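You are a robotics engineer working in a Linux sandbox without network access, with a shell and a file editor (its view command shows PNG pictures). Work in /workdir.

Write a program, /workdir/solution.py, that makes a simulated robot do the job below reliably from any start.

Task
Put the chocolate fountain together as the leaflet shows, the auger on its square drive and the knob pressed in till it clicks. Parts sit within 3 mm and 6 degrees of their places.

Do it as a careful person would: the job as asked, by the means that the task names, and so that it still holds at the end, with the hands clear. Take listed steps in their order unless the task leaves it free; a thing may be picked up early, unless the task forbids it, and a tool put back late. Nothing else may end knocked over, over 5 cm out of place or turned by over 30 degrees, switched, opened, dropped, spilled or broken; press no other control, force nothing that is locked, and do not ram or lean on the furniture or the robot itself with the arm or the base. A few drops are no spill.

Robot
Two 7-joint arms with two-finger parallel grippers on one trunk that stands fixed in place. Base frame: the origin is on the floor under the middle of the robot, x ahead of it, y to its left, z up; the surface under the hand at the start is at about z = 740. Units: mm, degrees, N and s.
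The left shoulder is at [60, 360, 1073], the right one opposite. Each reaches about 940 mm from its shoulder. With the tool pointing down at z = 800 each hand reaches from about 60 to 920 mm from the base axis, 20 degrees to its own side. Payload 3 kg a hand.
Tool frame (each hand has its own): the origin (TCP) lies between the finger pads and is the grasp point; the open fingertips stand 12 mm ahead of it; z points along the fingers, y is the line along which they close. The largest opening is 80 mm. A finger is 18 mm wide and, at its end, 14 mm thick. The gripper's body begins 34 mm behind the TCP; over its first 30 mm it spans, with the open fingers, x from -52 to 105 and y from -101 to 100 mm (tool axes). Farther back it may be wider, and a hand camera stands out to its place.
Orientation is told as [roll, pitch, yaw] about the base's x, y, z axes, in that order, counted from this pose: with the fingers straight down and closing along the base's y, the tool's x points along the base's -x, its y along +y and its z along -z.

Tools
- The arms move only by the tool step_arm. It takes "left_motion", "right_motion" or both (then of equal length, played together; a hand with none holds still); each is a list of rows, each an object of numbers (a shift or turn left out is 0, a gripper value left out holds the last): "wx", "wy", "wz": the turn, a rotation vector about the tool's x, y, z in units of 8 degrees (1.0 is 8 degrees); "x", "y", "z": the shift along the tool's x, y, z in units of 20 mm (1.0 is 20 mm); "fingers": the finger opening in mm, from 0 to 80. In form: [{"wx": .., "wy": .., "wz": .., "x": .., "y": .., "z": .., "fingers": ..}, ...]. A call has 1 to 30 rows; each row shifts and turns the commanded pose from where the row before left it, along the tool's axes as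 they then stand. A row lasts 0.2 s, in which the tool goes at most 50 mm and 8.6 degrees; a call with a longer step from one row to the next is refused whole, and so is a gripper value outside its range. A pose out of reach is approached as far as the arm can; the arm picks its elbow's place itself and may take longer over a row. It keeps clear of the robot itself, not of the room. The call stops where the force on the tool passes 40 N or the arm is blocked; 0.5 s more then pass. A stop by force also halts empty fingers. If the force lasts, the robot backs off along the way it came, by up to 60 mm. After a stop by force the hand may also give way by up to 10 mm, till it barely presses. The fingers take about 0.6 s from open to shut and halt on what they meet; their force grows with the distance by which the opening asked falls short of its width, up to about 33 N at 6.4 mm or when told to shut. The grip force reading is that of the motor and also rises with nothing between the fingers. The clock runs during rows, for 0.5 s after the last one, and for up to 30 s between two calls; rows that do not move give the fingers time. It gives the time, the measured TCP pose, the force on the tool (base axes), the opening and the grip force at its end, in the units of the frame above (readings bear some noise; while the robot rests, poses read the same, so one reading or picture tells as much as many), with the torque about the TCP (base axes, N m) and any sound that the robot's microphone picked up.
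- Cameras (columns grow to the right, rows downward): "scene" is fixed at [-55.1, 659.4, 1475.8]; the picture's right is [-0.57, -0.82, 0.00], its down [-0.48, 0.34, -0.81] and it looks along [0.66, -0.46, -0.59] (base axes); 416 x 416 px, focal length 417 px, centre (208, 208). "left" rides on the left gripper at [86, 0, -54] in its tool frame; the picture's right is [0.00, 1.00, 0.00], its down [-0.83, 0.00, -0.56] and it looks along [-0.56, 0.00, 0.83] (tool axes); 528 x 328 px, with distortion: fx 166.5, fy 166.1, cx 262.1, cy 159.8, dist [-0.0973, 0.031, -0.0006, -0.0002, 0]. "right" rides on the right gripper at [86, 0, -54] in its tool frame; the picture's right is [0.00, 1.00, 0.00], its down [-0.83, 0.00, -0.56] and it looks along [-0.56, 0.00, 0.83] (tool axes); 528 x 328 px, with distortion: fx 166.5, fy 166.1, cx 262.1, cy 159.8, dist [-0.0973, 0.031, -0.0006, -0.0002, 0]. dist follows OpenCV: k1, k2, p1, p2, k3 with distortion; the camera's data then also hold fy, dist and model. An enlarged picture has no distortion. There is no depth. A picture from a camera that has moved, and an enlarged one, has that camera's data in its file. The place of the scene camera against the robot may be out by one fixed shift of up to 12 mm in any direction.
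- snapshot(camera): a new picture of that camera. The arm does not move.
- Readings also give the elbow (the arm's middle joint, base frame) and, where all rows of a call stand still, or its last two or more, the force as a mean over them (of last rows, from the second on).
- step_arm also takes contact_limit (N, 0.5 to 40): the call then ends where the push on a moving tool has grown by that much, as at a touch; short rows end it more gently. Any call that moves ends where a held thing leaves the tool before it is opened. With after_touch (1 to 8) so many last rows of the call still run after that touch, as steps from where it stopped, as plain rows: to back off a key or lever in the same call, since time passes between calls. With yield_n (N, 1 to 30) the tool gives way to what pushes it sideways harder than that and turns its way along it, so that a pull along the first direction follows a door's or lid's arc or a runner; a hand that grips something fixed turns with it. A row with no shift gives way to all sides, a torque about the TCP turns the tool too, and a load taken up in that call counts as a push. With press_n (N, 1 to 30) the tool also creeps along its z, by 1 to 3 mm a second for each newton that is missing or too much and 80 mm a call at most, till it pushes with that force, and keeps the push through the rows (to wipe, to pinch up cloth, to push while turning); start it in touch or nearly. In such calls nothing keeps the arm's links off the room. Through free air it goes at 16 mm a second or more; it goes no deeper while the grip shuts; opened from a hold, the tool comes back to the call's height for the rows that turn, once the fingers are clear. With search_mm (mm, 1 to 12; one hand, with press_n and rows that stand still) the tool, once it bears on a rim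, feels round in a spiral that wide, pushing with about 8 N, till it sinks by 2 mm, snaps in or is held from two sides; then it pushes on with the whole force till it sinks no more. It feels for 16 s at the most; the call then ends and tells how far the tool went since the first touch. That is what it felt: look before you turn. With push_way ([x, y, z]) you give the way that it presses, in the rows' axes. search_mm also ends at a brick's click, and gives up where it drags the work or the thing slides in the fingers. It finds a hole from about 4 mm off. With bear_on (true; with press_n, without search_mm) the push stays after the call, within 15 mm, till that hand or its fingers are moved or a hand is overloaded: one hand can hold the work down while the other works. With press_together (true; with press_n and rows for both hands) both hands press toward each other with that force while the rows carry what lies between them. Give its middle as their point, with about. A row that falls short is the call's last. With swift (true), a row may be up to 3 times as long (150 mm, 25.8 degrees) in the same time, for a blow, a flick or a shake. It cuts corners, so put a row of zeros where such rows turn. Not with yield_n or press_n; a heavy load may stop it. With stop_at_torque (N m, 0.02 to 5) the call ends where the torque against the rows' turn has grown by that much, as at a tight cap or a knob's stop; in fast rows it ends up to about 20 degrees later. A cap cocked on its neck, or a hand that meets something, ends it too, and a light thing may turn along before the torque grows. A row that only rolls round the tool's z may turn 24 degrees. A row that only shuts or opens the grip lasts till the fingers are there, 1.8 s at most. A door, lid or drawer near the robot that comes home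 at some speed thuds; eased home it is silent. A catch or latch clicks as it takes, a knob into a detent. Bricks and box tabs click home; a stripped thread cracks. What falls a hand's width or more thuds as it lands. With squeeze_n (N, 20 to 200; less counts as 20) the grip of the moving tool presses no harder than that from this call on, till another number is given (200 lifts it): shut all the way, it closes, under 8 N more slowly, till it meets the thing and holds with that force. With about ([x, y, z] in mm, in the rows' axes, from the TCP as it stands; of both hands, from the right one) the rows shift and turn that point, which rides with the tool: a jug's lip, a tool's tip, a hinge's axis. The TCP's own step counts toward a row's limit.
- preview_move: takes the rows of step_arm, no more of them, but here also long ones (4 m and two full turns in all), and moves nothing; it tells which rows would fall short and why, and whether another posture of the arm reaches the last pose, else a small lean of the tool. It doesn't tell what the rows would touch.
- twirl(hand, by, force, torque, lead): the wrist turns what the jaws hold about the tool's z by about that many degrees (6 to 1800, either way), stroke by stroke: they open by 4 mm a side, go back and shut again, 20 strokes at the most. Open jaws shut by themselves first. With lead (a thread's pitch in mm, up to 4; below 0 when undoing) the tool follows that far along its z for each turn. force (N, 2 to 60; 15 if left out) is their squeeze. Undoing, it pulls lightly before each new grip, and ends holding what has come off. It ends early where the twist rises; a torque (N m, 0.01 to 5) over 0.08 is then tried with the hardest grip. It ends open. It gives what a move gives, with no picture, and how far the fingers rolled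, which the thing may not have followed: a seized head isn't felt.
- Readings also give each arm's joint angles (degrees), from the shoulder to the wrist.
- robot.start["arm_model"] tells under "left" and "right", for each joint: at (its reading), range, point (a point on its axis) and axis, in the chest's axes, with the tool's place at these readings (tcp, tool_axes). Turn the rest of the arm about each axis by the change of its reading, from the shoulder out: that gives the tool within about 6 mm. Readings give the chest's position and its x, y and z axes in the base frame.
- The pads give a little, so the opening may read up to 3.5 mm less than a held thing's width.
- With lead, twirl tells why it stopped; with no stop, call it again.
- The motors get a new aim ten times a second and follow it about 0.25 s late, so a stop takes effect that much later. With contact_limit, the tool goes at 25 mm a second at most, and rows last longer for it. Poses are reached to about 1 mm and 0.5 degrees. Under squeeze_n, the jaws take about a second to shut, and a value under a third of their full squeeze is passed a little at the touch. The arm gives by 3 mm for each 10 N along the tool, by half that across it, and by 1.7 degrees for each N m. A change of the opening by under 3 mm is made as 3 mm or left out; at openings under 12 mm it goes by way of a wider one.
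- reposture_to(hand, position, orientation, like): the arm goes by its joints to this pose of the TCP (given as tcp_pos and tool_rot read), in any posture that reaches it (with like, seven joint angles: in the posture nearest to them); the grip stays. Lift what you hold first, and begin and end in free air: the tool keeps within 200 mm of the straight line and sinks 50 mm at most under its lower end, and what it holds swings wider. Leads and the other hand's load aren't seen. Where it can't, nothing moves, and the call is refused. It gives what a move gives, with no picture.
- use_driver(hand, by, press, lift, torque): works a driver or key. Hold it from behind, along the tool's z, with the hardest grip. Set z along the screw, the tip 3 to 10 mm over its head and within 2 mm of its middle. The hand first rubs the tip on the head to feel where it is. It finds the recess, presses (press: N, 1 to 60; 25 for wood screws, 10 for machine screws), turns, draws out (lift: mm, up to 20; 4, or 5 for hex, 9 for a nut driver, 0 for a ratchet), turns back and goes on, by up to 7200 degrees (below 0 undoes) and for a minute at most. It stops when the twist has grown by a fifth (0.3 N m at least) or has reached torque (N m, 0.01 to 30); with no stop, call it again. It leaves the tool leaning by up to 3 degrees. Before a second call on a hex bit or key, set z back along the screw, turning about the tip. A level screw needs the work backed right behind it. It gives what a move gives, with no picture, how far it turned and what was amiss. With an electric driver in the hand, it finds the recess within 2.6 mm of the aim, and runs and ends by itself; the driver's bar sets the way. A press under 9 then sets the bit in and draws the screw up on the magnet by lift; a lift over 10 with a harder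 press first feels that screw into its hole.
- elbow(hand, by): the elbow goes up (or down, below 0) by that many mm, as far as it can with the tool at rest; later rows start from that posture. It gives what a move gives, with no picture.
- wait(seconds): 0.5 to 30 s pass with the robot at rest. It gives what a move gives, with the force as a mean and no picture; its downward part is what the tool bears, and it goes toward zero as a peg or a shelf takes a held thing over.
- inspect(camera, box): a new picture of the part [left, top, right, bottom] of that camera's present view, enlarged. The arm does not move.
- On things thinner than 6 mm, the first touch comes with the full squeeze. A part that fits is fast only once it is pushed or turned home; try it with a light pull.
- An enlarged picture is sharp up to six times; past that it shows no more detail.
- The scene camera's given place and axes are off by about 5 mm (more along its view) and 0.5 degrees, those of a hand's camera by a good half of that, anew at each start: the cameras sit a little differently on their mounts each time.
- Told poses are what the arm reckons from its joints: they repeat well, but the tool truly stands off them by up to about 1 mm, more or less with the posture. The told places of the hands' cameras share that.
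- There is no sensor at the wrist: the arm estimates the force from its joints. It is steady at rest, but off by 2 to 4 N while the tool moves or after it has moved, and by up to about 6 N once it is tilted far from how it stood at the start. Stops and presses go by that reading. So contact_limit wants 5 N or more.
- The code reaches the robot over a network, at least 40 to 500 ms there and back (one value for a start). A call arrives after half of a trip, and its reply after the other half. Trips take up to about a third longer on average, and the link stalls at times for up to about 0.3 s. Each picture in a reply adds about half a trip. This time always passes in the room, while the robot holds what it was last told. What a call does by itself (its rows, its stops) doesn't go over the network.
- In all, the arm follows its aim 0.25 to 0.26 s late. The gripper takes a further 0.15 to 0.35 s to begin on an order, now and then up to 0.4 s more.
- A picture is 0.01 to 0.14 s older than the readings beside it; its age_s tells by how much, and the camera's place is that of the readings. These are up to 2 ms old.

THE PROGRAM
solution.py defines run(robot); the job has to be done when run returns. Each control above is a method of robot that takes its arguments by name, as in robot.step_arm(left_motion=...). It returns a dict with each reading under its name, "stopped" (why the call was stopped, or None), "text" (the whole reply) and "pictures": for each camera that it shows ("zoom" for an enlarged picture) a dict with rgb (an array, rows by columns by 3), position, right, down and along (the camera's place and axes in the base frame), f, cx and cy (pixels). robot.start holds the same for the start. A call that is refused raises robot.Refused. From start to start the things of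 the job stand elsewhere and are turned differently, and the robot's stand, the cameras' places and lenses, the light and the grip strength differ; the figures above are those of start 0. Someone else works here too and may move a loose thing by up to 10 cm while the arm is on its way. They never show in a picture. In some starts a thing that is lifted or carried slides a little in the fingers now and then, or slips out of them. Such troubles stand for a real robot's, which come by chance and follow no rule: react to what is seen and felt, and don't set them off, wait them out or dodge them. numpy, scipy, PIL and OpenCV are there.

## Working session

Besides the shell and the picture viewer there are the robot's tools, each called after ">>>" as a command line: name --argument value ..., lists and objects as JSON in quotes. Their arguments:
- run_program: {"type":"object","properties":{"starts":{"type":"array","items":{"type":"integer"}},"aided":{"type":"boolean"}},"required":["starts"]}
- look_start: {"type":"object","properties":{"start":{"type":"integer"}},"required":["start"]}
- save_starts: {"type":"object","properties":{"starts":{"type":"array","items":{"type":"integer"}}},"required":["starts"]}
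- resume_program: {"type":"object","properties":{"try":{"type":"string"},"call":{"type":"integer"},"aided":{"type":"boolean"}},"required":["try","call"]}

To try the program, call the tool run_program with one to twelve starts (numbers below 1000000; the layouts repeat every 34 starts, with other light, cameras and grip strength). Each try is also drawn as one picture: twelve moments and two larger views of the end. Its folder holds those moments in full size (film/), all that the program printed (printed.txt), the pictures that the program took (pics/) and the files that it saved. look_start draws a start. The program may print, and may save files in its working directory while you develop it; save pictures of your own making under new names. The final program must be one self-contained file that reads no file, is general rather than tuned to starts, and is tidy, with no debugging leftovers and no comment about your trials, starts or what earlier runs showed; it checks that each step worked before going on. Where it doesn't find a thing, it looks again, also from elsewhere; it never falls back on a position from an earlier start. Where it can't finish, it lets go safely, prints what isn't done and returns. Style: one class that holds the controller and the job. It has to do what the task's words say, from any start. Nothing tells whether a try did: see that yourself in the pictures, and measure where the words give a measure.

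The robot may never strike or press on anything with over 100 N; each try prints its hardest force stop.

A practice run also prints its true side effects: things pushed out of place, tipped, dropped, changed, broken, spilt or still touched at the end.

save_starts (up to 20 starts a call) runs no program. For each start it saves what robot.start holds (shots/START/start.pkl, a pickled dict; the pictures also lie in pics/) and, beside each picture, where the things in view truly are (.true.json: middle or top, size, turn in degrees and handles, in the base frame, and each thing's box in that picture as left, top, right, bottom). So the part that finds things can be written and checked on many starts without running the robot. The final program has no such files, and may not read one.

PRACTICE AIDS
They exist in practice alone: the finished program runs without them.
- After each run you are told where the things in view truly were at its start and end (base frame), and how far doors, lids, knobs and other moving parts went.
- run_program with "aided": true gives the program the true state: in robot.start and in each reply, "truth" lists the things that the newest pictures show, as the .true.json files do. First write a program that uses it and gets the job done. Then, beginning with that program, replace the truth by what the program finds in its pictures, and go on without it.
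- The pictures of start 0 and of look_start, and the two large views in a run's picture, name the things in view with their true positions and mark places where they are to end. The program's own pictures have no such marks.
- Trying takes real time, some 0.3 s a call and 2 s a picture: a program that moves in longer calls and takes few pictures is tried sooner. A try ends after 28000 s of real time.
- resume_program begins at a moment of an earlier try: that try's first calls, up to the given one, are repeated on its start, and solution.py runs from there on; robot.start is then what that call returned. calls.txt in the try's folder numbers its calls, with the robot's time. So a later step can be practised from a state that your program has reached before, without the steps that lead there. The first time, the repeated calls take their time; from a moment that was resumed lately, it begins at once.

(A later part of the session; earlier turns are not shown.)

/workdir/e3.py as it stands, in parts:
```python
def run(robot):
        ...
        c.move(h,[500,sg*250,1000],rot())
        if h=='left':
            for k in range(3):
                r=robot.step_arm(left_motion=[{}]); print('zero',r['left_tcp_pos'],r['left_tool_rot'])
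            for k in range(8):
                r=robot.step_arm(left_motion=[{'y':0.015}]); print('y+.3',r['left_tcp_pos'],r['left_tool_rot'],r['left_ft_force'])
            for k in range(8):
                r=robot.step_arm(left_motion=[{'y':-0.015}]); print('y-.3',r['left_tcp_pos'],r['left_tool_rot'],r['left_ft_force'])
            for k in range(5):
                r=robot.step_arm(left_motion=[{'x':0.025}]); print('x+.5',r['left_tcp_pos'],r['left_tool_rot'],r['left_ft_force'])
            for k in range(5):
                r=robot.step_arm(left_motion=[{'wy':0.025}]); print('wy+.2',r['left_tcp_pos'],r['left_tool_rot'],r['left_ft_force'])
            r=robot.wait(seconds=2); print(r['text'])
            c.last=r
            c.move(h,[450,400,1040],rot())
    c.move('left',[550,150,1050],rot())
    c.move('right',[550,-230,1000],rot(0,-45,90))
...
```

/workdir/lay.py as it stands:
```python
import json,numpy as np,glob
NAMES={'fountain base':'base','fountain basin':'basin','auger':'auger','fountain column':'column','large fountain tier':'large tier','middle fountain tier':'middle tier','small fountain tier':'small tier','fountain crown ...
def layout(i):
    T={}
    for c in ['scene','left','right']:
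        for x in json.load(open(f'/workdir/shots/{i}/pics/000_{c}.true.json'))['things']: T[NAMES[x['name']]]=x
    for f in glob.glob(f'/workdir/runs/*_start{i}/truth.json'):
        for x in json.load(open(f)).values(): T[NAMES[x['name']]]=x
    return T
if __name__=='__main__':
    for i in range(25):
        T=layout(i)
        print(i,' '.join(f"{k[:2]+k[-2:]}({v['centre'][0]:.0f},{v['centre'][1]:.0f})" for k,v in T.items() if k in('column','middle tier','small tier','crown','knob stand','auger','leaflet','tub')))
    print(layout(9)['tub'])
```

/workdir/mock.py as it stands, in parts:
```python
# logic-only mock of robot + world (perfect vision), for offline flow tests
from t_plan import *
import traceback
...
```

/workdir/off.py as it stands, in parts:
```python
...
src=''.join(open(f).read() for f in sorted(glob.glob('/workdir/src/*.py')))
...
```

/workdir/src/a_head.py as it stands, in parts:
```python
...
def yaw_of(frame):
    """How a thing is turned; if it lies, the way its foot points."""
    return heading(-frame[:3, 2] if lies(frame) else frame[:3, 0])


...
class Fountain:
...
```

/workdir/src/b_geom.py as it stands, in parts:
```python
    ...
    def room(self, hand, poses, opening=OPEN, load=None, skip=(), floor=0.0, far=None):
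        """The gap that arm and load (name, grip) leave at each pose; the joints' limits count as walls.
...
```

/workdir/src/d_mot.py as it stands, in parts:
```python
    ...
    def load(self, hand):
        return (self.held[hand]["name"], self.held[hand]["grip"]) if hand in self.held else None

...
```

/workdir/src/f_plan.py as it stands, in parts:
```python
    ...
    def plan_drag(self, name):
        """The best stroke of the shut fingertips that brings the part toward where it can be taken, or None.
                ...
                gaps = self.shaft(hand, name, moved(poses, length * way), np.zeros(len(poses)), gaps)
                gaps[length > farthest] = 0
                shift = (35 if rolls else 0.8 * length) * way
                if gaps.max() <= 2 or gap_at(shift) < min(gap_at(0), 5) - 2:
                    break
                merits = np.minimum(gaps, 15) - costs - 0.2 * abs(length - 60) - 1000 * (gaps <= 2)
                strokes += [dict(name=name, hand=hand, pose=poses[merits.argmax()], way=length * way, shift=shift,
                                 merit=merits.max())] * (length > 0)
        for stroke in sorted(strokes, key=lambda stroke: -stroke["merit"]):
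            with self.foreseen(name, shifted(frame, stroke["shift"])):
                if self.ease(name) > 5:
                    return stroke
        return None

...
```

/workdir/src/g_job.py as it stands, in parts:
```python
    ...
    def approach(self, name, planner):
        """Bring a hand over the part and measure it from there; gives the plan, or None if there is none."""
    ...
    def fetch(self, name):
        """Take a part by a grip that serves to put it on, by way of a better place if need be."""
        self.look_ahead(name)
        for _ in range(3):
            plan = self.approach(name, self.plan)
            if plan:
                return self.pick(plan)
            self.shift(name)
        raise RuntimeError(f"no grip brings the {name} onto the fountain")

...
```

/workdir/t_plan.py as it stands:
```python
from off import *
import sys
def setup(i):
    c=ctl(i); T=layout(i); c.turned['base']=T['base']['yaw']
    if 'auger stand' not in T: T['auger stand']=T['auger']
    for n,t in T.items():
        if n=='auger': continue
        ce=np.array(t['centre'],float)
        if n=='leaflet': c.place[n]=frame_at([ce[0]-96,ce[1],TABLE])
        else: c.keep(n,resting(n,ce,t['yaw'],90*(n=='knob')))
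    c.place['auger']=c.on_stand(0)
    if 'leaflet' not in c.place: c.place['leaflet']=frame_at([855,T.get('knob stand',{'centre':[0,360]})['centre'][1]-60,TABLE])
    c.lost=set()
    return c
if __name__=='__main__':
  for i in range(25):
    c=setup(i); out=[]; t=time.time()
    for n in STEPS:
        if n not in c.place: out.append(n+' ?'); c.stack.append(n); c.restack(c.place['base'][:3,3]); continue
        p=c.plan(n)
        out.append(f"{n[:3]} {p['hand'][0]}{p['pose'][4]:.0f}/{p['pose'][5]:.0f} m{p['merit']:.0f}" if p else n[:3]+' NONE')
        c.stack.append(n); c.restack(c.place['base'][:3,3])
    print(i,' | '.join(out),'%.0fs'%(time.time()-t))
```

```bash
cd /workdir && cat src/e_look.py; cat dbg.py m_all.py sm.sh lg.sh; nproc
```

```text
    # ---- finding things ----

    def lens_at(self, hand, pose):
        """What the hand's camera would be at this pose."""
        tool = tool_frame(pose)
        return dict(self.lens[hand], frame=tool @ self.mount[hand] @ self.trim[hand], hand=hand, tool=tool,
                    opening=self.opening(hand))

    def measure(self, hand, name, frames, reach, freedom, **search):
        """Fit a thing near any of the frames in a new enlarged picture; gives its frame, or None."""
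        lens = self.lens_at(hand, self.pose(hand))
        points = np.vstack([self.edges(name, frame, lens)[0] for frame in frames[::1 + len(frames) // 5]])
        view = self.close_view(hand, points, reach + 3) if len(points) > 15 else None
        if view is None:
            return None
        frame, quality = self.seek(name, view, frames, reach, freedom, **search)
        if quality < SHAPES[name].get("enough", 0.5):
            return None
        self.proof[name] = dict(view, quality=quality)
        return frame

    def sight(self, hand, name, guess, reach):
        """Fit a thing that rests near the frame guess; gives its frame, or None."""
        if lies(guess):
            rolls = range(0, 360, 45) if "flight" in SHAPES[name] else [0]
            frames = [spun(tipped(name, guess, turn), roll) for turn in LYING[name]["turns"] for roll in rolls]
        elif name in self.fallen and name in self.lost and name not in ("auger", "column"):
            frames = [tipped(name, guess, 0, *tilt) for tilt in itertools.product((-24, -12, 0, 12, 24), repeat=2)]
        else:
            frames = [spun(guess, turn) for turn in SHAPES[name].get("turns", [0])]
        frame = self.measure(hand, name, frames, reach, self.freedom(hand, name, guess))
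        return frame if frame is not None and self.genuine(hand, name, frame) else None

    def locate(self, hand, name, reach):
        """Measure a thing again, and keep its place; gives whether it is there."""
        frame = self.sight(hand, name, self.place[name], reach)
        if frame is not None:
            self.keep(name, frame)
        return frame is not None

    def freedom(self, hand, name, frame):
        """How far a resting thing may be off along and about its own axes."""
        askew = name in self.fallen and name not in self.stack and name != "knob"
        depth = 5 if askew or hand not in self.calibrated else 0.2 if name == "knob" else 1.2
        tilt = 8 if askew else 0.01
        if lies(frame):
            return [depth, 4, 4, 10, tilt, 20 if name == "auger" else 0.01]
        return [4, 4, depth, tilt, tilt, 10 if SHAPES[name].get("square") else 0.01]

    def genuine(self, hand, name, frame):
        """Whether a fit is the thing itself.

        The knob must be dark. A thing that is sought must be in fair sight, rest on something, be
        inside no other and, if a tier, be of no other size.
        """
        view, sought = self.proof[name], self.astray(name)
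        if lies(frame) and name not in LYING:
            return False
        if sought and hand in self.calibrated and name not in self.stack:
            skin = self.skin(name, frame)
            gaps = {other: self.distance(other, at, skin).min() for other, at in self.place.items()
                    if not self.astray(other)}
            afloat = min([skin[:, 2].min() - TABLE] + [gaps[other] for other in gaps if other != "leaflet"])
            if self.support(name, frame, view) < 0.1 or afloat > 10 or min(gaps.values(), default=0) < -5:
                return False
        if name == "knob":
            return self.darkness(name, frame, view) > min(0.65, 1.33 - view["quality"]) - (0 if sought else 0.33)
        if name in TIERS and sought:
            freedom = self.freedom(hand, name, frame)
            return name == max(TIERS, key=lambda tier: self.seek(tier, view, [frame], 12, freedom)[1])
        return True

    def pile(self, name):
        """A loose part, after the stand that it is on, if any."""
        on_stand = name == "auger" and name in self.place and name not in self.stack and not lies(self.place[name])
        return ["auger stand", name] if on_stand else [name]

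    def keep(self, name, frame):
        """Note where a thing rests, and what stands on it or under it."""
        self.lost -= set(self.stack) if name in self.stack else {name}
        if name in self.stack:
            self.restack(frame[:3, 3] - self.level(name) * UP)
        elif name == "auger" and not lies(frame):
            self.place[name] = self.on_stand(yaw_of(frame))
        else:
            flat = settled(name, frame)
            askew = np.linalg.norm((frame - flat)[:3, 2]) > 0.08 or frame[2, 3] > flat[2, 3] + 5
            self.place[name] = frame if askew and name in self.fallen else flat
            if name in self.pile("auger")[:-1]:
                self.place["auger"] = self.on_stand(yaw_of(self.place["auger"]))

    def on_stand(self, yaw):
        """The auger's frame on its stand, turned as near to yaw as the square peg allows."""
        stand = shifted(self.place["auger stand"], STAND * UP)
        return spun(stand, 90 * round((yaw - yaw_of(stand)) / 90))

    def astray(self, name):
        """Whether the thing, or what it stands on, has to be found again."""
        return bool(self.lost & set(self.stack if name in self.stack else self.pile(name)))

    def restack(self, foot):
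        """Note the fountain, as far as it is built, as standing on this point."""
        for name in self.stack:
            self.place[name] = frame_at(foot + self.level(name) * UP, self.turned.get(name, 0))

    def level(self, name):
        return STEPS[name]["seat"] if name in STEPS and name in self.stack else 0

    def vacant(self, name, frame):
        """Whether the thing could be at this frame without being inside another."""
        point, share = middle_of(name, frame), 0.3 if name in self.fallen else 0.7
        for other, at in self.place.items():
            if other == "leaflet":
                gap = self.distance(other, at, point[None])[0]
            else:
                apart = np.linalg.norm((middle_of(other, at) - point)[:2])
                gap = apart - share * (radius_of(name) + radius_of(other))
            if gap < 0 and other != name and not self.astray(other):
                return False
        return True

    def guesses(self, name, view):
        """Where a wide picture suggests the thing, each with the reach of a search; near its last place first."""
        if name == "auger":
            yield self.on_stand(0), 5
        tilts = tilts_of(name)[:None if self.calibrated else 1]
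        for level, tilt in itertools.product(LEVELS if name in self.fallen else [self.level(name)], tilts):
            frames = [frame for frame in self.sweep(name, view, level, tilt)
                      if abs(frame[1, 3] - view["frame"][1, 3]) < 290 and self.vacant(name, frame)]
            near = [k for k, frame in enumerate(frames) if name in self.place and not level
                    and np.linalg.norm(middle_of(name, frame) - middle_of(name, self.place[name])) < 1.2 * STRAY]
            for k in dict.fromkeys([*near[:2], *range(len(frames))[:4 if tilt and not level else 2]]):
                yield frames[k], 35 if lies(frames[k]) and "length" in LYING[name] else 16

    def spot(self, hand, names):
        """Look for the things in a wide picture, and confirm each in an enlarged one."""
        view = self.wide_view(hand)
        if not self.calibrated:
            self.spot_leaflet(view)
        for name in names:
            best, quality = None, SURE
            for guess in self.guesses(name, view):
                frame = self.sight(hand, name, *guess)
                if frame is not None and self.proof[name]["quality"] > quality:
                    best, quality = frame, self.proof[name]["quality"]
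                if quality > SURE + 0.12 * (name in self.fallen):
                    break
            if best is not None:
                self.keep(name, best)

    def spot_leaflet(self, view):
        """Keep the best match so far of the leaflet's foot and sides, within the arms' reach."""
        tiles = [frame_at([x, view["frame"][1, 3] + y, TABLE]) for x in range(740, 1000, 105)
                 for y in range(-210, 211, 105)]
        frame, quality = self.seek("leaflet", view, tiles, 55, [9, 9, 5, 0.01, 0.01, 3])
        if quality > self.leaflet_match:
            self.place["leaflet"] = frame_at([*frame[:2, 3], TABLE], yaw_of(frame))
            self.leaflet_match = quality

    def survey(self, names, needed):
        """Look from one station after another till the needed things among the names are found."""
        stations = [(640, 140, 1050, 12), (640, 400, 1050, 12), (730, 270, 1090, 0), (520, 270, 1050, 12),
                    (730, 40, 1090, 0), (700, 500, 1090, 0), (480, 20, 1050, 20)]
        for number, (x, y, z, pitch) in enumerate(stations):
            for hand in sorted(set(SIDE) - set(self.held), key=lambda h: -abs(self.pose(h)[1])):
                missing = [name for name in names if name in self.lost]
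                leaflet_known = self.calibrated or number > (1 if self.leaflet_match > 0.75 else 3)
                if leaflet_known and not set(missing) & set(needed):
                    return
                goal = np.array([x, y * SIDE[hand], z, 0, pitch, 0], float)
                goal[:2] += (0, 40, -40)[len(self.troubles) % 3]
                if self.route(hand, goal) is None:
                    self.park(OTHER[hand])
                if self.route(hand, goal) is not None:
                    self.travel(hand, goal)
                    self.spot(hand, missing)
        missing = [name for name in needed if name in self.lost]
        if missing:
            raise RuntimeError("can't find the " + ", ".join(missing))

    def find_again(self):
        """Look for the things that aren't where they were: first from above the hand, then from the stations."""
        names = [name for name in (*SOUGHT, "auger") if name in self.lost and name in self.place]
        if not names:
            return
        hand = self.active()
        self.retreat(hand)
        if hand in self.held:
            self.park(hand)
        else:
            self.spot(hand, names)
        self.survey(names, names)

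    def misgiving(self, poses):
        """How often trouble has come at about each of the poses."""
        return (np.abs(np.atleast_2d(poses)[:, None] - self.troubles) < [30, 30, 110, 10, 10, 25]).all(2).sum(1)

    def vantage(self, hand, point, back, yaw):
        """A roomy pose that has the point about back mm ahead of the fingers, turned near yaw."""
        poses, costs = [], []
        for turn, pitch, more in itertools.product(range(-180, 180, 15), (0, -15, 15, -30, 30), (0, 35, 80)):
            tool = frame_at(point, yaw + turn, pitch) @ DOWN @ frame_at(-(back + more) * UP)
            poses.append(self.pose_for(hand, tool))
            costs.append(abs(poses[-1][5] - yaw) + 1.5 * abs(pitch) + 0.8 * more)
        gaps = self.room(hand, poses, self.opening(hand), self.load(hand))
        if gaps.max() < 10:
            raise RuntimeError(f"the {hand} arm has no room to look")
        costs = costs + 8 * np.maximum(25 - gaps, 0) + 1000 * (gaps < 10) + 30 * self.misgiving(poses)
        return poses[int(np.argmin(costs))]

    def calibrate(self, hand):
        """Find how the camera sits on the hand, from views of the base's ring from several sides."""
        self.park(OTHER[hand])
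        sights, spread = [], np.array([4, 4, 6, 0.35, 0.35, 0.35])

        def misses(x):
            trim = frame_at(x[:3], *x[3:6])
            seen = np.array([carry(told @ trim, point) for told, point in sights])
            return np.r_[((seen - [*x[6:], TABLE + 58]) / [0.3, 0.3, 0.4]).ravel(), x[:6] / spread]

        for back, turn in ((190, 70), (55, 70), (55, -10), (190, -60), (55, -100), (90, -170)):
            ring = carry(self.place["base"], 58 * UP)
            self.travel(hand, self.vantage(hand, ring, back, self.azimuth(hand, ring) + turn * SIDE[hand]))
            lens = self.lens_at(hand, self.pose(hand))["frame"]
            depths = [0] if sights else [-8, -4, 0, 4, 8]
            frames = [shifted(self.place["base"], depth * unit(ring - lens[:3, 3])) for depth in depths]
            frame = self.measure(hand, "base", frames, 12, [6, 6, 6, 0.01, 0.01, 0.01])
            if frame is None:
                continue
            view = self.proof["base"]
            sights.append((view["told"], local(view["frame"], carry(frame, 58 * UP))))
            fit = least_squares(misses, np.r_[np.zeros(6), ring[:2]], loss="soft_l1", f_scale=2.0)
            self.trim[hand] = frame_at(fit.x[:3], *fit.x[3:6])
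            self.restack(np.r_[fit.x[6:], TABLE])
        if len(sights) < 4 or np.abs(fit.fun).max() > 8:
            self.lost.add("base")
            raise RuntimeError(f"the {hand} camera's views of the base disagree")
        self.calibrated.add(hand)
        self.find_drive(hand)
        for name, view in list(self.proof.items()):
            if view["hand"] == hand and name not in self.stack and name in self.place:
                view["frame"] = view["told"] @ self.trim[hand]
                guess = self.place[name]
                frame, quality = self.seek(name, view, [guess], 10, self.freedom(hand, name, guess))
                if quality > SHAPES[name].get("enough", 0.5):
                    self.keep(name, frame)

    def find_drive(self, hand):
        """Measure how the square drive is turned; gives whether it could be made out."""
        frames = [frame_at(self.place["base"][:3, 3], yaw) for yaw in SHAPES["drive"]["turns"]]
        frame = self.measure(hand, "drive", frames, 2, [1, 1, 0.3, 0.01, 0.01, 5])
        if frame is not None:
            self.turned["base"] = yaw_of(frame)
            self.keep("base", frame)
        return frame is not None



import pickle as _pk, time as _tm, json as _js, traceback as _tb
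np.set_printoptions(suppress=True, linewidth=200, precision=1)
_TAKEN = set(); _LOG = []; _TRUTH = {}; _LINES = []
_NM = {'fountain base':'base','fountain basin':'basin','fountain column':'column','large fountain tier':'large tier','middle fountain tier':'middle tier','small fountain tier':'small tier','fountain crown':'crown','crown knob':'knob','chocolate drops tub':'tub'}
def _say(*a):
    _LINES.append(' '.join(str(x) for x in a))
    with open('log.txt', 'a') as f: f.write(_LINES[-1] + '\n')
_SLIP = {}
def _fake(s, kw):
    c = _SLIP.get('ctl'); h = 'left' if 'left_motion' in kw else 'right'
    if not c or h not in c.held or 'contact_limit' in kw: return False
    n, g = c.load(h); T = c.tool(h); rows = kw[h + '_motion']
    if n not in _SLIP or 'again' in _SLIP and lean(c.held[h]['rest']) > 20: return False
    for i, r in enumerate(rows):
        D = frame_at([20 * r.get(a, 0) for a in 'xyz']); D[:3, :3] = Rotation.from_rotvec([8 * r.get('w' + a, 0) for a in 'xyz'], degrees=True).as_matrix(); T = T @ D
        m = middle_of(n, T @ g); d = np.linalg.norm((m - c.place['base'][:3, 3])[:2]); up = m[2] - middle_of(n, c.held[h]['rest'])[2]
        kind, v = _SLIP[n]
        if (d < v if kind == 'near' else up > v):
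            r['fingers'] = min(80.0, c.held[h]['width'] + 14); kw[h + '_motion'] = rows[:i + 3]; del _SLIP[n]
            if _SLIP.get('again'): _SLIP[n] = _SLIP['again'].pop()
            _say(f'EMU {n} {kind} d{d:.0f} up{up:.0f}'); print(f'EMU {n} d{d:.0f} up{up:.0f}'); return True
    return False
def _elb(h, rep):
    c = _SLIP['c']; p = np.r_[rep[h+'_tcp_pos'], rep[h+'_tool_rot']]
    return np.round(rep[h+'_elbow'] - c.posture(h, p)[0][0, 0]).astype(int)
class _Spy:
    def __init__(s, r): s.r = r; s.start = r.start; s.Refused = r.Refused; s.n = 0; s.see(r.start); s.clock = 0
    def see(s, rep):
        for t in rep.get('truth') or []:
            n = _NM.get(t['name'], t['name']); o = _TRUTH.get(n); _TRUTH[n] = t
            if o and n not in _TAKEN and np.linalg.norm(np.subtract(o['centre'], t['centre'])) > 3:
                _say('MOVED', n, o['centre'], '->', t['centre'], 'last seen at call', o.get('n'), 'now', s.n); print('MOVED', n, 'call', s.n)
            t['n'] = s.n
    def __getattr__(s, k):
        def call(**kw):
            s.n += 1; fake = k == 'step_arm' and _fake(s, kw)
            rep = getattr(s.r, k)(**kw)
            if fake: rep['stopped'] = 'emulated: the held thing left the tool'
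            s.see(rep); s.clock = rep.get('clock', s.clock)
            if k in ('elbow', 'reposture_to'):
                h = kw['hand']; _say(f"   #{s.n} t{s.clock:.0f} {h[0]} n0", np.array(rep[h+'_tcp_pos']), np.array(rep[h+'_tool_rot']), k.upper(), 'J', np.round(rep[h+'_joint angles']).astype(int), 'dE', _elb(h, rep), rep['stopped'] or '', *[l for l in rep['text'].split('\n') if 'leant' in l])
            if k == 'step_arm':
                h = 'left' if 'left_motion' in kw else 'right'
                o = {a: b for a, b in kw.items() if 'motion' not in a}
                with open('replies.txt','a') as f: f.write(f'#{s.n} ' + str([x for x in rep if 'left' not in x and 'right' not in x]) + ' '.join(l for l in rep['text'].split('\n') if not l.startswith(('left_','right_','chest'))) [:600] + '\n')
                snd = [l for l in rep['text'].split('\n') if any(w in l.lower() for w in ('sound', 'click', 'thud', 'hear', 'felt', 'search', 'sank', 'leant', 'out of reach'))]
                _say(f"   #{s.n} t{s.clock:.0f} {h[0]} n{len(kw[h+'_motion'])}", np.array(rep[h+'_tcp_pos']), np.array(rep[h+'_tool_rot']), 'F', np.array(rep[h+'_ft_force']), 'w', rep[h+'_grip_width'], 'J', np.round(rep[h+'_joint angles']).astype(int), 'dE', _elb(h, rep), o or '', ('STOP ' + rep['stopped'][:18] + rep['stopped'][30:75]) if rep['stopped'] else '', *snd)
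            return rep
        return call
def _wrap(name):
    f = getattr(Fountain, name)
    def g(self, *a, **k):
        _say('>>', name, *[x for x in a if isinstance(x, str)])
        try: return f(self, *a, **k)
        except RuntimeError as e:
            if not getattr(e, 'said', 0): _say('!!', name, e); e.said = 1
            raise
    setattr(Fountain, name, g)
for _n in ('survey', 'calibrate', 'pick', 'put', 'set_down', 'press_knob', 'recover', 'check', 'park', 'fit', 'drag', 'shift'):
    if hasattr(Fountain, _n): _wrap(_n)
_seek = Fountain.seek
def _seek2(self, name, v, frames, reach, freedom, **k):
    t = _tm.process_time()
    F, q = _seek(self, name, v, frames, reach, freedom, **k)
    tr = _TRUTH.get(name); ex = ''
    m = middle_of(name, F) if name in SHAPES else F[:3, 3]
    if tr: ex = f"truth d{m - np.array(tr['centre'])} yaw {tr.get('yaw')} tilt {tr.get('tilt')}"
    _say(f"  #{self.robot.n} seek {name} {v['hand'][0]} q{q:.2f}", F[:3, 3], f"lean {lean(F):.1f} yaw {heading(-F[:3,2]) if lean(F)>45 else heading(F[:3,0]):.1f} d", F[:3, 3] - frames[len(frames)//2][:3, 3], ex, f"{_tm.process_time()-t:.1f}s")
    _LOG.append(dict(n=self.robot.n, name=name, view={a: b for a, b in v.items() if a not in ('rgb', 'tone', 'slope')}, frames=frames, reach=reach, freedom=freedom, k=k, F=F, q=q, place=dict(self.place), held={a: dict(b) for a, b in self.held.items()}, truth=tr))
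    return F, q
Fountain.seek = _seek2
_lower = Fountain.lower
def _lower2(self, hand, slide):
    ok = _lower(self, hand, slide); _say('LOW', self.held[hand]['name'], 'slide %.0f height %.1f' % (slide, self.height(hand)), ok); return ok
Fountain.lower = _lower2
_pick = Fountain.pick
def _pick2(self, p):
    _say('PLAN', p['name'], p['hand'], p['pose'], 'merit %.0f gap %.0f' % (p['merit'], self.room(p['hand'], p['pose'], p['opening'], skip=[p['name']], floor=20)[0]), p['width'])
    _TAKEN.add(p['name']); return _pick(self, p)
Fountain.pick = _pick2
def _dump(c):
    _pk.dump(dict(log=_LOG, state={k: v for k, v in c.__dict__.items() if k in ('trim', 'place', 'stack', 'calibrated', 'turned', 'held', 'lost')}, truth=_TRUTH), open('log.pkl', 'wb'))
def run(robot):
    c = _SLIP['c'] = Fountain(_Spy(robot))
    try: _main(c)
    except Exception:
        _say(_tb.format_exc()); print(_tb.format_exc()[-130:])
    finally: _dump(c)
    print('clock', round(c.robot.clock), 'calls', c.robot.n, 'cpu', round(_tm.process_time()), 'stack', len(c.stack), 'click', c.clicked)
_att = Fountain.attempt
def _att2(self, step, *a, times):
    def s(*a):
        try: step(*a)
        except RuntimeError: raise
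        except Exception: _say('BUG', _tb.format_exc()); print('BUG', _tb.format_exc()[-200:]); raise
    return _att(self, s, *a, times=times)
Fountain.attempt = _att2
def _main(c):
    c.build()
#!/bin/bash
# sm.sh NNN : short summary of each try of a run
for d in /workdir/runs/$1_start*; do echo "== $(basename $d) $(tail -1 $d/printed.txt)"; grep -E '^(!!|MOVED|PLAN)|search_mm|heard|Error' $d/log.txt | sed -E 's/^PLAN ([a-z]{3})[a-z ]*(left|right) \[ *([-0-9.]+) +([-0-9.]+) +[-0-9.]+ +([-0-9.]+) +([-0-9.]+) +([-0-9.]+) *\] merit ([-0-9]+) gap ([-0-9]+).*/\1:\2 p\6 g\9;/; s/left/L/; s/right/R/' | cut -c1-150 | awk '/;$/{printf "%s ",$0; next}{print ""; print $0}' | grep -v '^$'; done
#!/bin/bash
# lg.sh run [from-pattern] : log from pattern on
awk -v p="${2:-PLAN}" '$0~p{f=1} f' /workdir/runs/$1/log.txt | grep -vE '^(  File|    [a-z~ ^]|Traceback|>> park)' | cut -c1-200
2
```

```bash
cd /workdir && export OMP_NUM_THREADS=1 && cat off.py && sed -i 's/^from t_plan import \*/from t_plan import *\nfrom gen import world as setup/' mock.py && time python3 mock.py '[(i,None) for i in (24,28,31,32,25,26,27,29,30,33)]'
```

```text
import numpy as np,cv2,json,glob,pickle,types,time,os
np.set_printoptions(suppress=True,linewidth=170,precision=2)
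src=''.join(open(f).read() for f in sorted(glob.glob('/workdir/src/*.py')))
exec(compile(src,'src','exec'))
from lay import layout
def loadpic(f):
    p=json.load(open(f[:-4]+'.json')); p={k:(np.array(v,float) if isinstance(v,list) else v) for k,v in p.items()}
    p['rgb']=cv2.imread(f)[:,:,::-1].copy(); return p
def ctl(i=0):
    return Fountain(types.SimpleNamespace(start=pickle.load(open(f'/workdir/shots/{i}/start.pkl','rb'))))
def mkview(c,f,hand,opening=80):
    v=c.develop(hand,loadpic(f)); v['tool']=v['told']@np.linalg.inv(c.mount[hand]); v['opening']=opening; return v
def overlay(c,name,frame,v,scale=2,gain=1):
    im=cv2.resize(np.clip(v['rgb'][:,:,::-1]*float(gain),0,255).astype(np.uint8),None,fx=scale,fy=scale,interpolation=cv2.INTER_CUBIC)
    for u in (c.edges(name,frame,v)[1]+.5)*scale-.5: cv2.circle(im,(int(round(u[0])),int(round(u[1]))),1,(0,255,0),-1)
    return im
24/None OK  calls 162 rows 1161 gap (11.1, 82) 32s  
28/None OK  calls 163 rows 1181 gap (12.9, 42) 33s  
31/None OK  calls 166 rows 1224 gap (12.0, 100) 39s  
32/None FAIL calls 387 rows 2746 gap (12.2, 46) 85s  no grip brings the knob onto the fountain; Not done: knob not in place.
25/None OK  calls 162 rows 1151 gap (22.0, 59) 34s  
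26/None OK  calls 160 rows 1136 gap (22.0, 58) 30s  
27/None OK  calls 162 rows 1178 gap (21.8, 135) 31s  
29/None OK  calls 167 rows 1202 gap (13.8, 87) 30s  
30/None OK  calls 166 rows 1222 gap (19.3, 84) 29s  
33/None OK  calls 176 rows 1285 gap (16.0, 43) 36s  
real	3m21.284s
user	6m0.780s
sys	0m12.995s
```

```bash
cd /workdir && cat t_32.py; ./lg.sh 051_start32 'fit knob' | grep -vE 'seek' | cut -c1-130 | head -90
```

```text
from off import *
for i,n in ((32,'knob'),(31,'knob'),(28,'crown')):
    S=pickle.load(open(f'runs/048_start{i}/log.pkl','rb'))['state']
    c=ctl(i); c.__dict__.update(S); t=time.time(); print(i,c.ease(n),round(time.time()-t,2))
    p=c.plan_drag(n); print(p,round(time.time()-t,1))
    if p: print(c.room(p['hand'],p['pose'],0,floor=20),c.room(p['hand'],p['pose'],0,floor=20,skip=[n]))
>> fit knob
>> shift knob
>> drag knob
   #1 t462 r n15 [ 339.8 -469.6 1078.8] [ 0.1 -0.2  0.2] F [ 0.3  0.6 -0.3] w 79.9 J [-14 -48  -7 158  -5  69 -17] dE [-11 -31  -1
   #2 t465 l n13 [811.2 401.6 842.5] [13.  -7.4 22.3] F [ 1.8 -1.7  3.3] w 79.9 J [  4  52  -6  74 -12  53  31] dE [  0 -15   0]  
   #4 t469 l n3 [811.1 401.8 842.4] [13.  -7.4 22.3] F [ 1.9 -1.6  3.1] w 0.0 J [  4  52  -6  74 -12  53  31] dE [  0 -15   0]  
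   #5 t470 l n4 [811.4 402.6 801.5] [13.  -7.3 24.6] F [ 1.7 -1.1  0.5] w 0.0 J [  4  57  -7  72 -12  51  33] dE [  0 -16   0]  
   #6 t471 l n2 [810.8 401.7 802. ] [13.  -7.3 24.6] F [ 1.8 -1.3  1. ] w 0.0 J [  4  57  -7  72 -12  51  33] dE [  0 -17   0]  
   #7 t475 l n17 [811.5 402.5 776.6] [13.2 -7.7 24.6] F [0.3 0.7 1.3] w 0.0 J [  4  60  -7  71 -12  49  34] dE [  0 -17   0] {'con
   #8 t476 l n2 [811.5 402.3 776.5] [13.2 -7.7 24.6] F [-0.1  0.4  3.6] w 0.0 J [  4  60  -7  71 -12  49  34] dE [  0 -17   0]  
MOVED knob [810.0, 396.0, 751.0] -> [811.0, 404.0, 751.0] last seen at call 8 now 9
   #9 t478 l n7 [813.5 417.1 777.5] [13.2 -7.6 24.6] F [-1.7 -1.   6.4] w 0.0 J [  3  60  -7  70 -12  49  33] dE [  1 -17   0] {'c
   #10 t480 l n6 [813.7 417.1 839.7] [13.2 -7.7 24.6] F [ 0.8 -0.1  1.3] w 0.0 J [  4  53  -8  73 -12  53  32] dE [  0 -17   0]  
   #11 t482 l n3 [813.7 417.2 839.7] [13.2 -7.7 24.6] F [ 0.7 -0.1  1.4] w 79.9 J [  4  53  -8  73 -12  53  32] dE [  0 -17   0]  
>> shift knob
>> drag knob
   #13 t488 l n7 [812.3 407.7 841.3] [15.  -0.1 -7.1] F [1.  0.5 3.2] w 79.9 J [  0  52  -2  74 -17  53   2] dE [ 0 -4  0]  
   #15 t492 l n3 [812.2 407.6 841.3] [15.  -0.1 -7. ] F [0.9 0.6 3.3] w 0.0 J [  0  52  -2  74 -17  53   2] dE [ 0 -4  0]  
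   #16 t493 l n4 [811.1 407.5 801.4] [15.  -0.1 -6.5] F [ 0.2 -0.6  2.1] w 0.0 J [  1  56  -2  73 -17  50   4] dE [ 0 -5  0]  
   #17 t497 l n17 [811.8 407.3 775.8] [14.6  0.2 -6. ] F [1.1 1.4 0.5] w 0.0 J [  0  59  -2  71 -17  50   4] dE [ 0 -6  0] {'conta
   #18 t498 l n2 [812.2 407.1 775.6] [14.6  0.1 -6. ] F [0.7 1.5 3.5] w 0.0 J [  0  59  -2  71 -17  49   4] dE [ 0 -6  1]  
MOVED knob [811.0, 403.0, 751.0] -> [812.0, 411.0, 751.0] last seen at call 18 now 19
   #19 t500 l n7 [813.7 422.5 776.8] [14.6  0.1 -6. ] F [-0.3 -0.5  6.4] w 0.0 J [ -1  60  -2  70 -16  49   3] dE [ 0 -5  0] {'con
MOVED knob [812.0, 411.0, 751.0] -> [811.0, 406.0, 751.0] last seen at call 19 now 20
   #20 t502 l n6 [813.2 422.1 839.1] [14.6  0.2 -6. ] F [ 1.3 -1.1 -0.4] w 0.0 J [  0  53  -2  73 -16  54   2] dE [ 0 -4  0]  
   #21 t504 l n3 [813.2 422.1 839.1] [14.6  0.2 -6. ] F [ 1.3 -1.1 -0.4] w 79.9 J [  0  53  -2  73 -16  54   2] dE [ 0 -4  0]  
>> shift knob
   #23 t510 l n13 [807.7 411.1 826.2] [  8.3 -12.2 -66.7] F [ 0.7 -0.4  1.7] w 79.9 J [-25  52  24  86 -15  35 -65] dE [ -9  68 -1
   #24 t511 l n0 [807.9 411.2 826.3] [  8.3 -12.2 -66.6] ELBOW J [-19  50  17  86  -6  34 -70] dE [-6 49 -5] 
PLAN knob left [807.5 411.1 760.9   8.  -12.  -66.5] merit -20 gap 3 39
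>> pick
   #26 t514 l n3 [807.9 411.3 826.1] [  8.3 -12.2 -66.7] F [-1.   0.1  2.2] w 48.0 J [-19  50  17  86  -6  34 -70] dE [-6 49 -5]  
   #27 t516 l n4 [807.  411.1 791.1] [  7.9 -11.7 -66.6] F [-1.6 -0.6  2.1] w 48.0 J [-18  54  16  85  -7  32 -70] dE [-6 48 -5]  
   #29 t519 l n9 [808.  411.2 760.4] [  8.1 -12.1 -66.6] F [-0.6 -0.5  2.5] w 48.0 J [-18  58  16  83  -7  30 -71] dE [-6 50 -5] {
   #30 t521 l n3 [808.1 411.3 760.4] [  8.1 -12.1 -66.6] F [-0.6 -0.5  2.5] w 32.2 J [-18  58  16  83  -7  30 -71] dE [-6 50 -5]  
   #31 t523 l n6 [807.9 411.8 800.6] [  8.1 -12.1 -66.6] F [0.  0.5 1.3] w 32.2 J [-19  53  17  85  -7  32 -70] dE [-6 49 -5]  
>> set_down left
   #32 t530 l n13 [743.2 421.9 809.3] [-0.2  0.1 -6.9] F [ 0.2 -0.8  0.2] w 32.2 J [ -4  44  -1  94   2  43 -13] dE [ 0 -3  0]  
   #33 t533 l n13 [677.5 434.5 811.1] [  8.2 -12.3  53.3] F [ 0.8 -0.6  1.6] w 32.2 J [ 21  38 -26 112   2  32  53] dE [  3 -78 -1
   #34 t534 l n0 [677.4 434.7 811. ] [  8.2 -12.3  53.2] ELBOW J [ 15  36 -20 112  -5  32  57] dE [  3 -59  -5] 
   #35 t535 l n3 [676.5 433.6 785.2] [  8.2 -12.3  53.8] F [0.4 0.3 2. ] w 32.2 J [ 15  40 -20 111  -4  30  58] dE [  3 -63  -5]  
   #36 t536 l n2 [678.3 433.7 786.4] [  8.2 -12.3  53.8] F [0.8 0.5 1.3] w 32.2 J [ 15  40 -20 111  -4  30  58] dE [  2 -62  -6]  
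   #37 t539 l n13 [677.7 433.8 760.2] [  8.2 -12.3  53.8] F [ 0.5 -0.5  1.2] w 32.2 J [ 14  43 -19 110  -4  28  58] dE [  2 -65  -
   #38 t541 l n3 [677.7 433.8 760.1] [  8.2 -12.3  53.8] F [ 0.5 -0.6  1.3] w 44.2 J [ 14  43 -19 110  -4  28  58] dE [  2 -65  -6
   #39 t542 l n4 [678.2 434.1 805. ] [  8.1 -11.8  53.7] F [1.4 1.8 1.7] w 44.2 J [ 15  37 -20 111  -4  32  57] dE [  2 -59  -5]  
   #40 t544 l n3 [678.2 434.1 804.9] [  8.1 -11.8  53.8] F [1.4 1.8 1.6] w 79.9 J [ 15  37 -20 111  -4  32  57] dE [  2 -59  -5]  
!! fit no grip brings the knob onto the fountain
>> fit knob
   #41 t548 l n15 [682.6 428.9 814.6] [ 4.  17.3 -8.4] F [-1.4  1.   1. ] w 79.9 J [-4 42 -1 94 -8 61 -8] dE [ 0 -3  0]  
   #42 t551 l n14 [687.6 423.  821.7] [ -0.2  45.2 -66.2] F [ 0.  -0.9  1.8] w 79.9 J [  7  47  -3  88 -38  74 -41] dE [-1 -7  1] 
   #44 t554 l n2 [689.9 426.4 821.2] [ -0.2  45.1 -72.8] F [0.9 2.7 0.5] w 79.9 J [  7  45  -3  92 -42  70 -44] dE [-1 -8  0]  
PLAN knob left [689.7 426.8 756.8   0.   45.  -73.2] merit 31 gap 16 22
>> pick
   #46 t557 l n3 [689.9 426.4 821.3] [ -0.2  45.1 -72.8] F [1.  2.7 0.6] w 40.1 J [  7  45  -3  92 -42  70 -44] dE [-1 -8  0]  
   #47 t559 l n4 [690.1 427.2 786.8] [  0.2  44.7 -73. ] F [0.1 0.6 0.7] w 40.1 J [  7  49  -3  91 -43  67 -42] dE [-1 -9  0]  
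   #49 t562 l n9 [689.6 426.5 757.1] [ -0.1  45.  -73.5] F [1.1 0.4 2.9] w 40.1 J [  7  53  -4  89 -43  65 -41] dE [ -1 -10   1] {
   #50 t563 l n3 [689.6 426.6 757.1] [ -0.1  45.  -73.5] F [1.  0.3 2.9] w 20.4 J [  7  53  -4  89 -43  65 -41] dE [ -1 -10   1]  
   #51 t565 l n6 [689.6 426.7 797.2] [ -0.1  45.  -73.5] F [-0.4 -0.7  0.2] w 20.4 J [  7  48  -3  91 -43  67 -43] dE [-1 -9  0]  
>> put left
   #53 t569 l n10 [ 689.6  425.9 1040.5] [  0.   0. -73.] F [-0.8 -0.1  0.8] w 20.4 J [-15  16  10 102  -3  62 -77] dE [-1 12 -1] 
   #54 t572 l n13 [ 650.1   77.8 1038.3] [  0.1 -45.3 -90.1] F [-3.5 -0.1 -0.5] w 20.4 J [ -11   18   31  110   47   49 -103] dE [
   #56 t574 l n3 [ 650.    45.4 1039.8] [  0.2 -46.  -90.6] F [-2.  -2.7  1.8] w 20.4 J [  -8   20   32  108   47   47 -101] dE [1
   #58 t576 l n3 [ 650.    43.5 1023.6] [  0.9 -44.7 -90.6] F [-3.2 -2.   3.7] w 20.4 J [  -7   21   31  109   46   45 -101] dE [1
   #59 t579 l n10 [649.7  43.4 996.8] [  0.8 -44.8 -90.6] F [-2.9 -2.6  4.4] w 20.4 J [  -7   23   31  109   46   42 -103] dE [17 
LOW knob slide 2 height 1.9 True
   #60 t580 l n3 [650.   43.6 997.1] [  0.8 -44.8 -90.7] F [-3.6 -2.3  4.3] w 32.4 J [  -7   24   31  109   46   42 -103] dE [17 4
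   #61 t582 l n4 [ 649.9   43.5 1042.1] [  0.8 -44.8 -90.7] F [-3.1 -1.4  0.5] w 32.4 J [ -8  20  31 108  45  47 -99] dE [14 40 -3
   #62 t584 l n3 [ 649.9   43.5 1041.9] [  0.8 -44.8 -90.7] F [-3.  -1.4  0.5] w 79.9 J [ -8  20  31 108  45  47 -99] dE [14 40 -3
>> press_knob left
   #63 t586 l n8 [ 650.1   38.2 1051.1] [  0.2   0.  -90.6] F [ 0.1 -1.   1.2] w 79.9 J [ 14  24  17  90  -8  67 -58] dE [12 23 -2
>> check left knob
   #65 t588 l n3 [ 650.1   38.3 1051.3] [  0.2  -0.1 -90.6] F [ 0.1 -1.   1.2] w 0.0 J [ 14  24  17  90  -8  67 -58] dE [12 23 -2]
   #66 t590 l n4 [ 649.    34.5 1016.6] [ -0.2   0.3 -90.6] F [1.5 0.7 1.6] w 0.0 J [ 14  26  17  92  -8  64 -57] dE [14 24 -2]  
   #67 t591 l n2 [ 649.    34.7 1016.8] [ -0.2   0.3 -90.5] F [1.5 0.7 1.7] w 0.0 J [ 14  26  17  92  -8  64 -57] dE [14 24 -2]  
   #68 t592 l n2 [ 649.9   35.6 1016.7] [ -0.2   0.3 -90.5] F [ 0.8 -0.5  1.4] w 0.0 J [ 14  26  17  92  -8  64 -57] dE [14 25 -2]
   #69 t594 l n10 [ 650.4   34.7 1009.6] [ -0.2  -0.2 -90.9] F [-0.8 -0.4  2.6] w 0.0 J [ 14  26  17  93  -8  62 -57] dE [14 26 -2
   #70 t595 l n2 [ 650.5   34.7 1009.5] [ -0.1  -0.2 -90.9] F [-1.  -0.3  5.3] w 0.0 J [ 14  26  17  93  -8  62 -57] dE [14 26 -2]
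   #71 t596 l n2 [ 650.7   34.6 1009.5] [ -0.1  -0.2 -90.9] F [-1.2 -0.2  6.9] w 0.0 J [ 14  26  17  93  -8  62 -57] dE [14 26 -2]
   #72 t597 l n2 [ 650.9   34.5 1009.5] [ -0.1  -0.2 -90.9] F [-1.6  0.1  8.5] w 0.0 J [ 14  26  17  93  -8  62 -57] dE [14 25 -2]
   #73 t598 l n2 [ 650.6   34.7 1009.4] [  0.1  -0.3 -90.9] F [-0.6 -0.8 11.6] w 0.0 J [ 14  26  17  93  -8  62 -57] dE [15 25 -2]
   #74 t599 l n2 [ 650.8   34.5 1009.2] [  0.1  -0.2 -90.9] F [-1.6  0.2 13.5] w 0.0 J [ 14  26  17  93  -8  62 -57] dE [14 24 -2]
   #75 t600 l n2 [ 650.7   34.6 1009.1] [  0.2  -0.3 -90.9] F [-1.2  0.  16.8] w 0.0 J [ 14  26  17  93  -8  62 -57] dE [15 25 -3]
   #76 t601 l n2 [ 650.7   34.6 1009.1] [  0.2  -0.3 -90.9] F [-1.5  0.1 18.4] w 0.0 J [ 14  26  17  93  -8  62 -57] dE [15 25 -3]
   #77 t602 l n2 [ 650.8   34.7 1008.3] [  0.2  -0.3 -90.9] F [-1.8  0.7 19.3] w 0.0 J [ 14  26  17  93  -8  62 -57] dE [15 25 -3]
   #78 t604 l n5 [ 650.    35.  1047.2] [ -0.2  -0.2 -90.9] F [-0.3 -0.2 -0.4] w 0.0 J [ 14  24  18  90  -8  67 -58] dE [13 24 -2]
   #79 t605 l n2 [ 650.7   34.1 1058.9] [  0.2  -0.5 -90.9] F [-0.9  0.  -0.5] w 0.0 J [ 14  24  18  89  -7  68 -58] dE [13 22 -2]
   #80 t607 l n3 [ 650.7   34.1 1058.9] [  0.2  -0.5 -90.9] F [-0.8  0.1 -0.6] w 79.9 J [ 14  24  18  89  -7  68 -58] dE [13 22 -2
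>> check left knob
   #82 t611 l n15 [ 339.6  469.7 1080.1] [ 0.1 -0.1  0. ] F [ 0.3 -1.5  1.5] w 79.9 J [-17 -47  -4 158  -3  69 -19] dE [-6 18  0] 
```

```bash
cd /workdir && export OMP_NUM_THREADS=1 && cat > t_32c.py <<'EOF'
import off
from off import *
s=off.src.replace("        for stroke in sorted(strokes","        for k in strokes: print(k['hand'],k['pose'].round(),k['way'].round(),round(k['merit'],1), self.room(k['hand'],k['pose'],0,floor=20,skip=[name]))\n        for stroke in sorted(strokes")
exec(compile(s,'src','exec'))
for i,n in ((32,'knob'),):
    S=pickle.load(open(f'runs/048_start{i}/log.pkl','rb'))['state']
    c=Fountain(types.SimpleNamespace(start=pickle.load(open(f'/workdir/shots/{i}/start.pkl','rb')))); c.__dict__.update(S)
    for k,f in c.place.items(): print(k,f[:3,3].round(),round(yaw_of(f)))
    p=c.plan_drag(n); print(p)
EOF
python3 t_32c.py; cat layouts.txt | tail -12
```

```text
base [649.  36. 741.] 1
leaflet [855. 271. 740.] 0
auger stand [784. 179. 740.] 98
knob stand [808. 352. 740.] 86
knob [830. 393. 751.] -7
tub [ 972. -599.  740.] 0
basin [649.  36. 791.] -30
auger [649.  36. 795.] -89
column [649.  36. 795.] 30
large tier [649.  36. 835.] 15
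middle tier [649.  36. 872.] -15
small tier [649.  36. 909.] -45
crown [649.  36. 953.] 45
left [812. 401. 777.  13.  -7.  22.] [ 2. 15.  0.] -4.9 [7.94]
left [812. 381. 775.   0. -15.  -7.] [ 5. 40.  0.] -9.0 [2.5]
left [812. 381. 775.   0. -15.  -7.] [ 7. 60.  0.] -5.0 [2.5]
{'name': 'knob', 'hand': 'left', 'pose': array([811.57, 401.36, 776.96,  13.06,  -7.44,  22.38]), 'way': array([ 1.77, 14.9 ,  0.  ]), 'shift': array([ 4.12, 34.76,  0.  ]), 'merit': np.float64(-4.913033654562215)}
24 [567.7, 170.5, 1059.3] [473.1, -221.9, 1037.3] [-0.1, 0.1, 1073.0] [ 404.3  -39.6 1857.3]
     fountain base [604.0, 14.0, 778.0] [156.0, 156.0, 77.0] -96.0 0 [740.0, 817.0]
     fountain basin [611.0, 336.0, 757.0] [176.0, 176.0, 34.0] 79.0 0 [740.0, 774.0]
     auger [753.0, 98.0, 837.0] [20.0, 20.0, 150.0] -82.0 0 [762.0, 912.0]
     fountain column [780.0, -3.0, 824.0] [51.0, 51.0, 168.0] 106.0 0 [740.0, 908.0]
     large fountain tier [598.0, -234.0, 756.0] [136.0, 136.0, 32.0] -175.0 0 [740.0, 772.0]
     middle fountain tier [941.0, -264.0, 756.0] [112.0, 112.0, 32.0] -14.0 0 [740.0, 772.0]
     small fountain tier [744.0, -132.0, 756.0] [88.0, 88.0, 32.0] 1.0 0 [740.0, 772.0]
     fountain crown [774.0, 193.0, 753.0] [56.0, 56.0, 27.0] 92.0 0 [740.0, 767.0]
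     crown knob [562.0, 144.0, 751.0] [22.0, 22.0, 39.0] 84.0 90 [740.0, 762.0]
     auger stand [753.0, 98.0, 761.0] [80.0, 80.0, 42.0] -82.0 0 [740.0, 782.0]
     knob stand [765.0, 345.0, 750.0] [60.0, 60.0, 20.0] -90.0 0 [740.0, 760.0]
```

```bash
cd /workdir && python3 - <<'EOF'
from ed import *
import inspect
print(inspect.getsource(sub))
EOF
sed -i 's/        for _ in range(3):\n            plan = self.approach(name, self.plan)/XX/' src/g_job.py
python3 - <<'EOF'
p='/workdir/src/g_job.py'; s=open(p).read()
a="        for _ in range(3):\n            plan = self.approach(name, self.plan)"
assert s.count(a)==1
open(p,'w').write(s.replace(a,a.replace('range(3)','range(5)')))
EOF
./build.sh
```

```text
def sub(p,a,b,n=1):
    p='/workdir/src/'+p+'.py' if '.' not in p else p
    s=open(p).read(); assert s.count(a)>=1,(p,a); open(p,'w').write(s.replace(a,b) if n==0 else s.replace(a,b,n))
```

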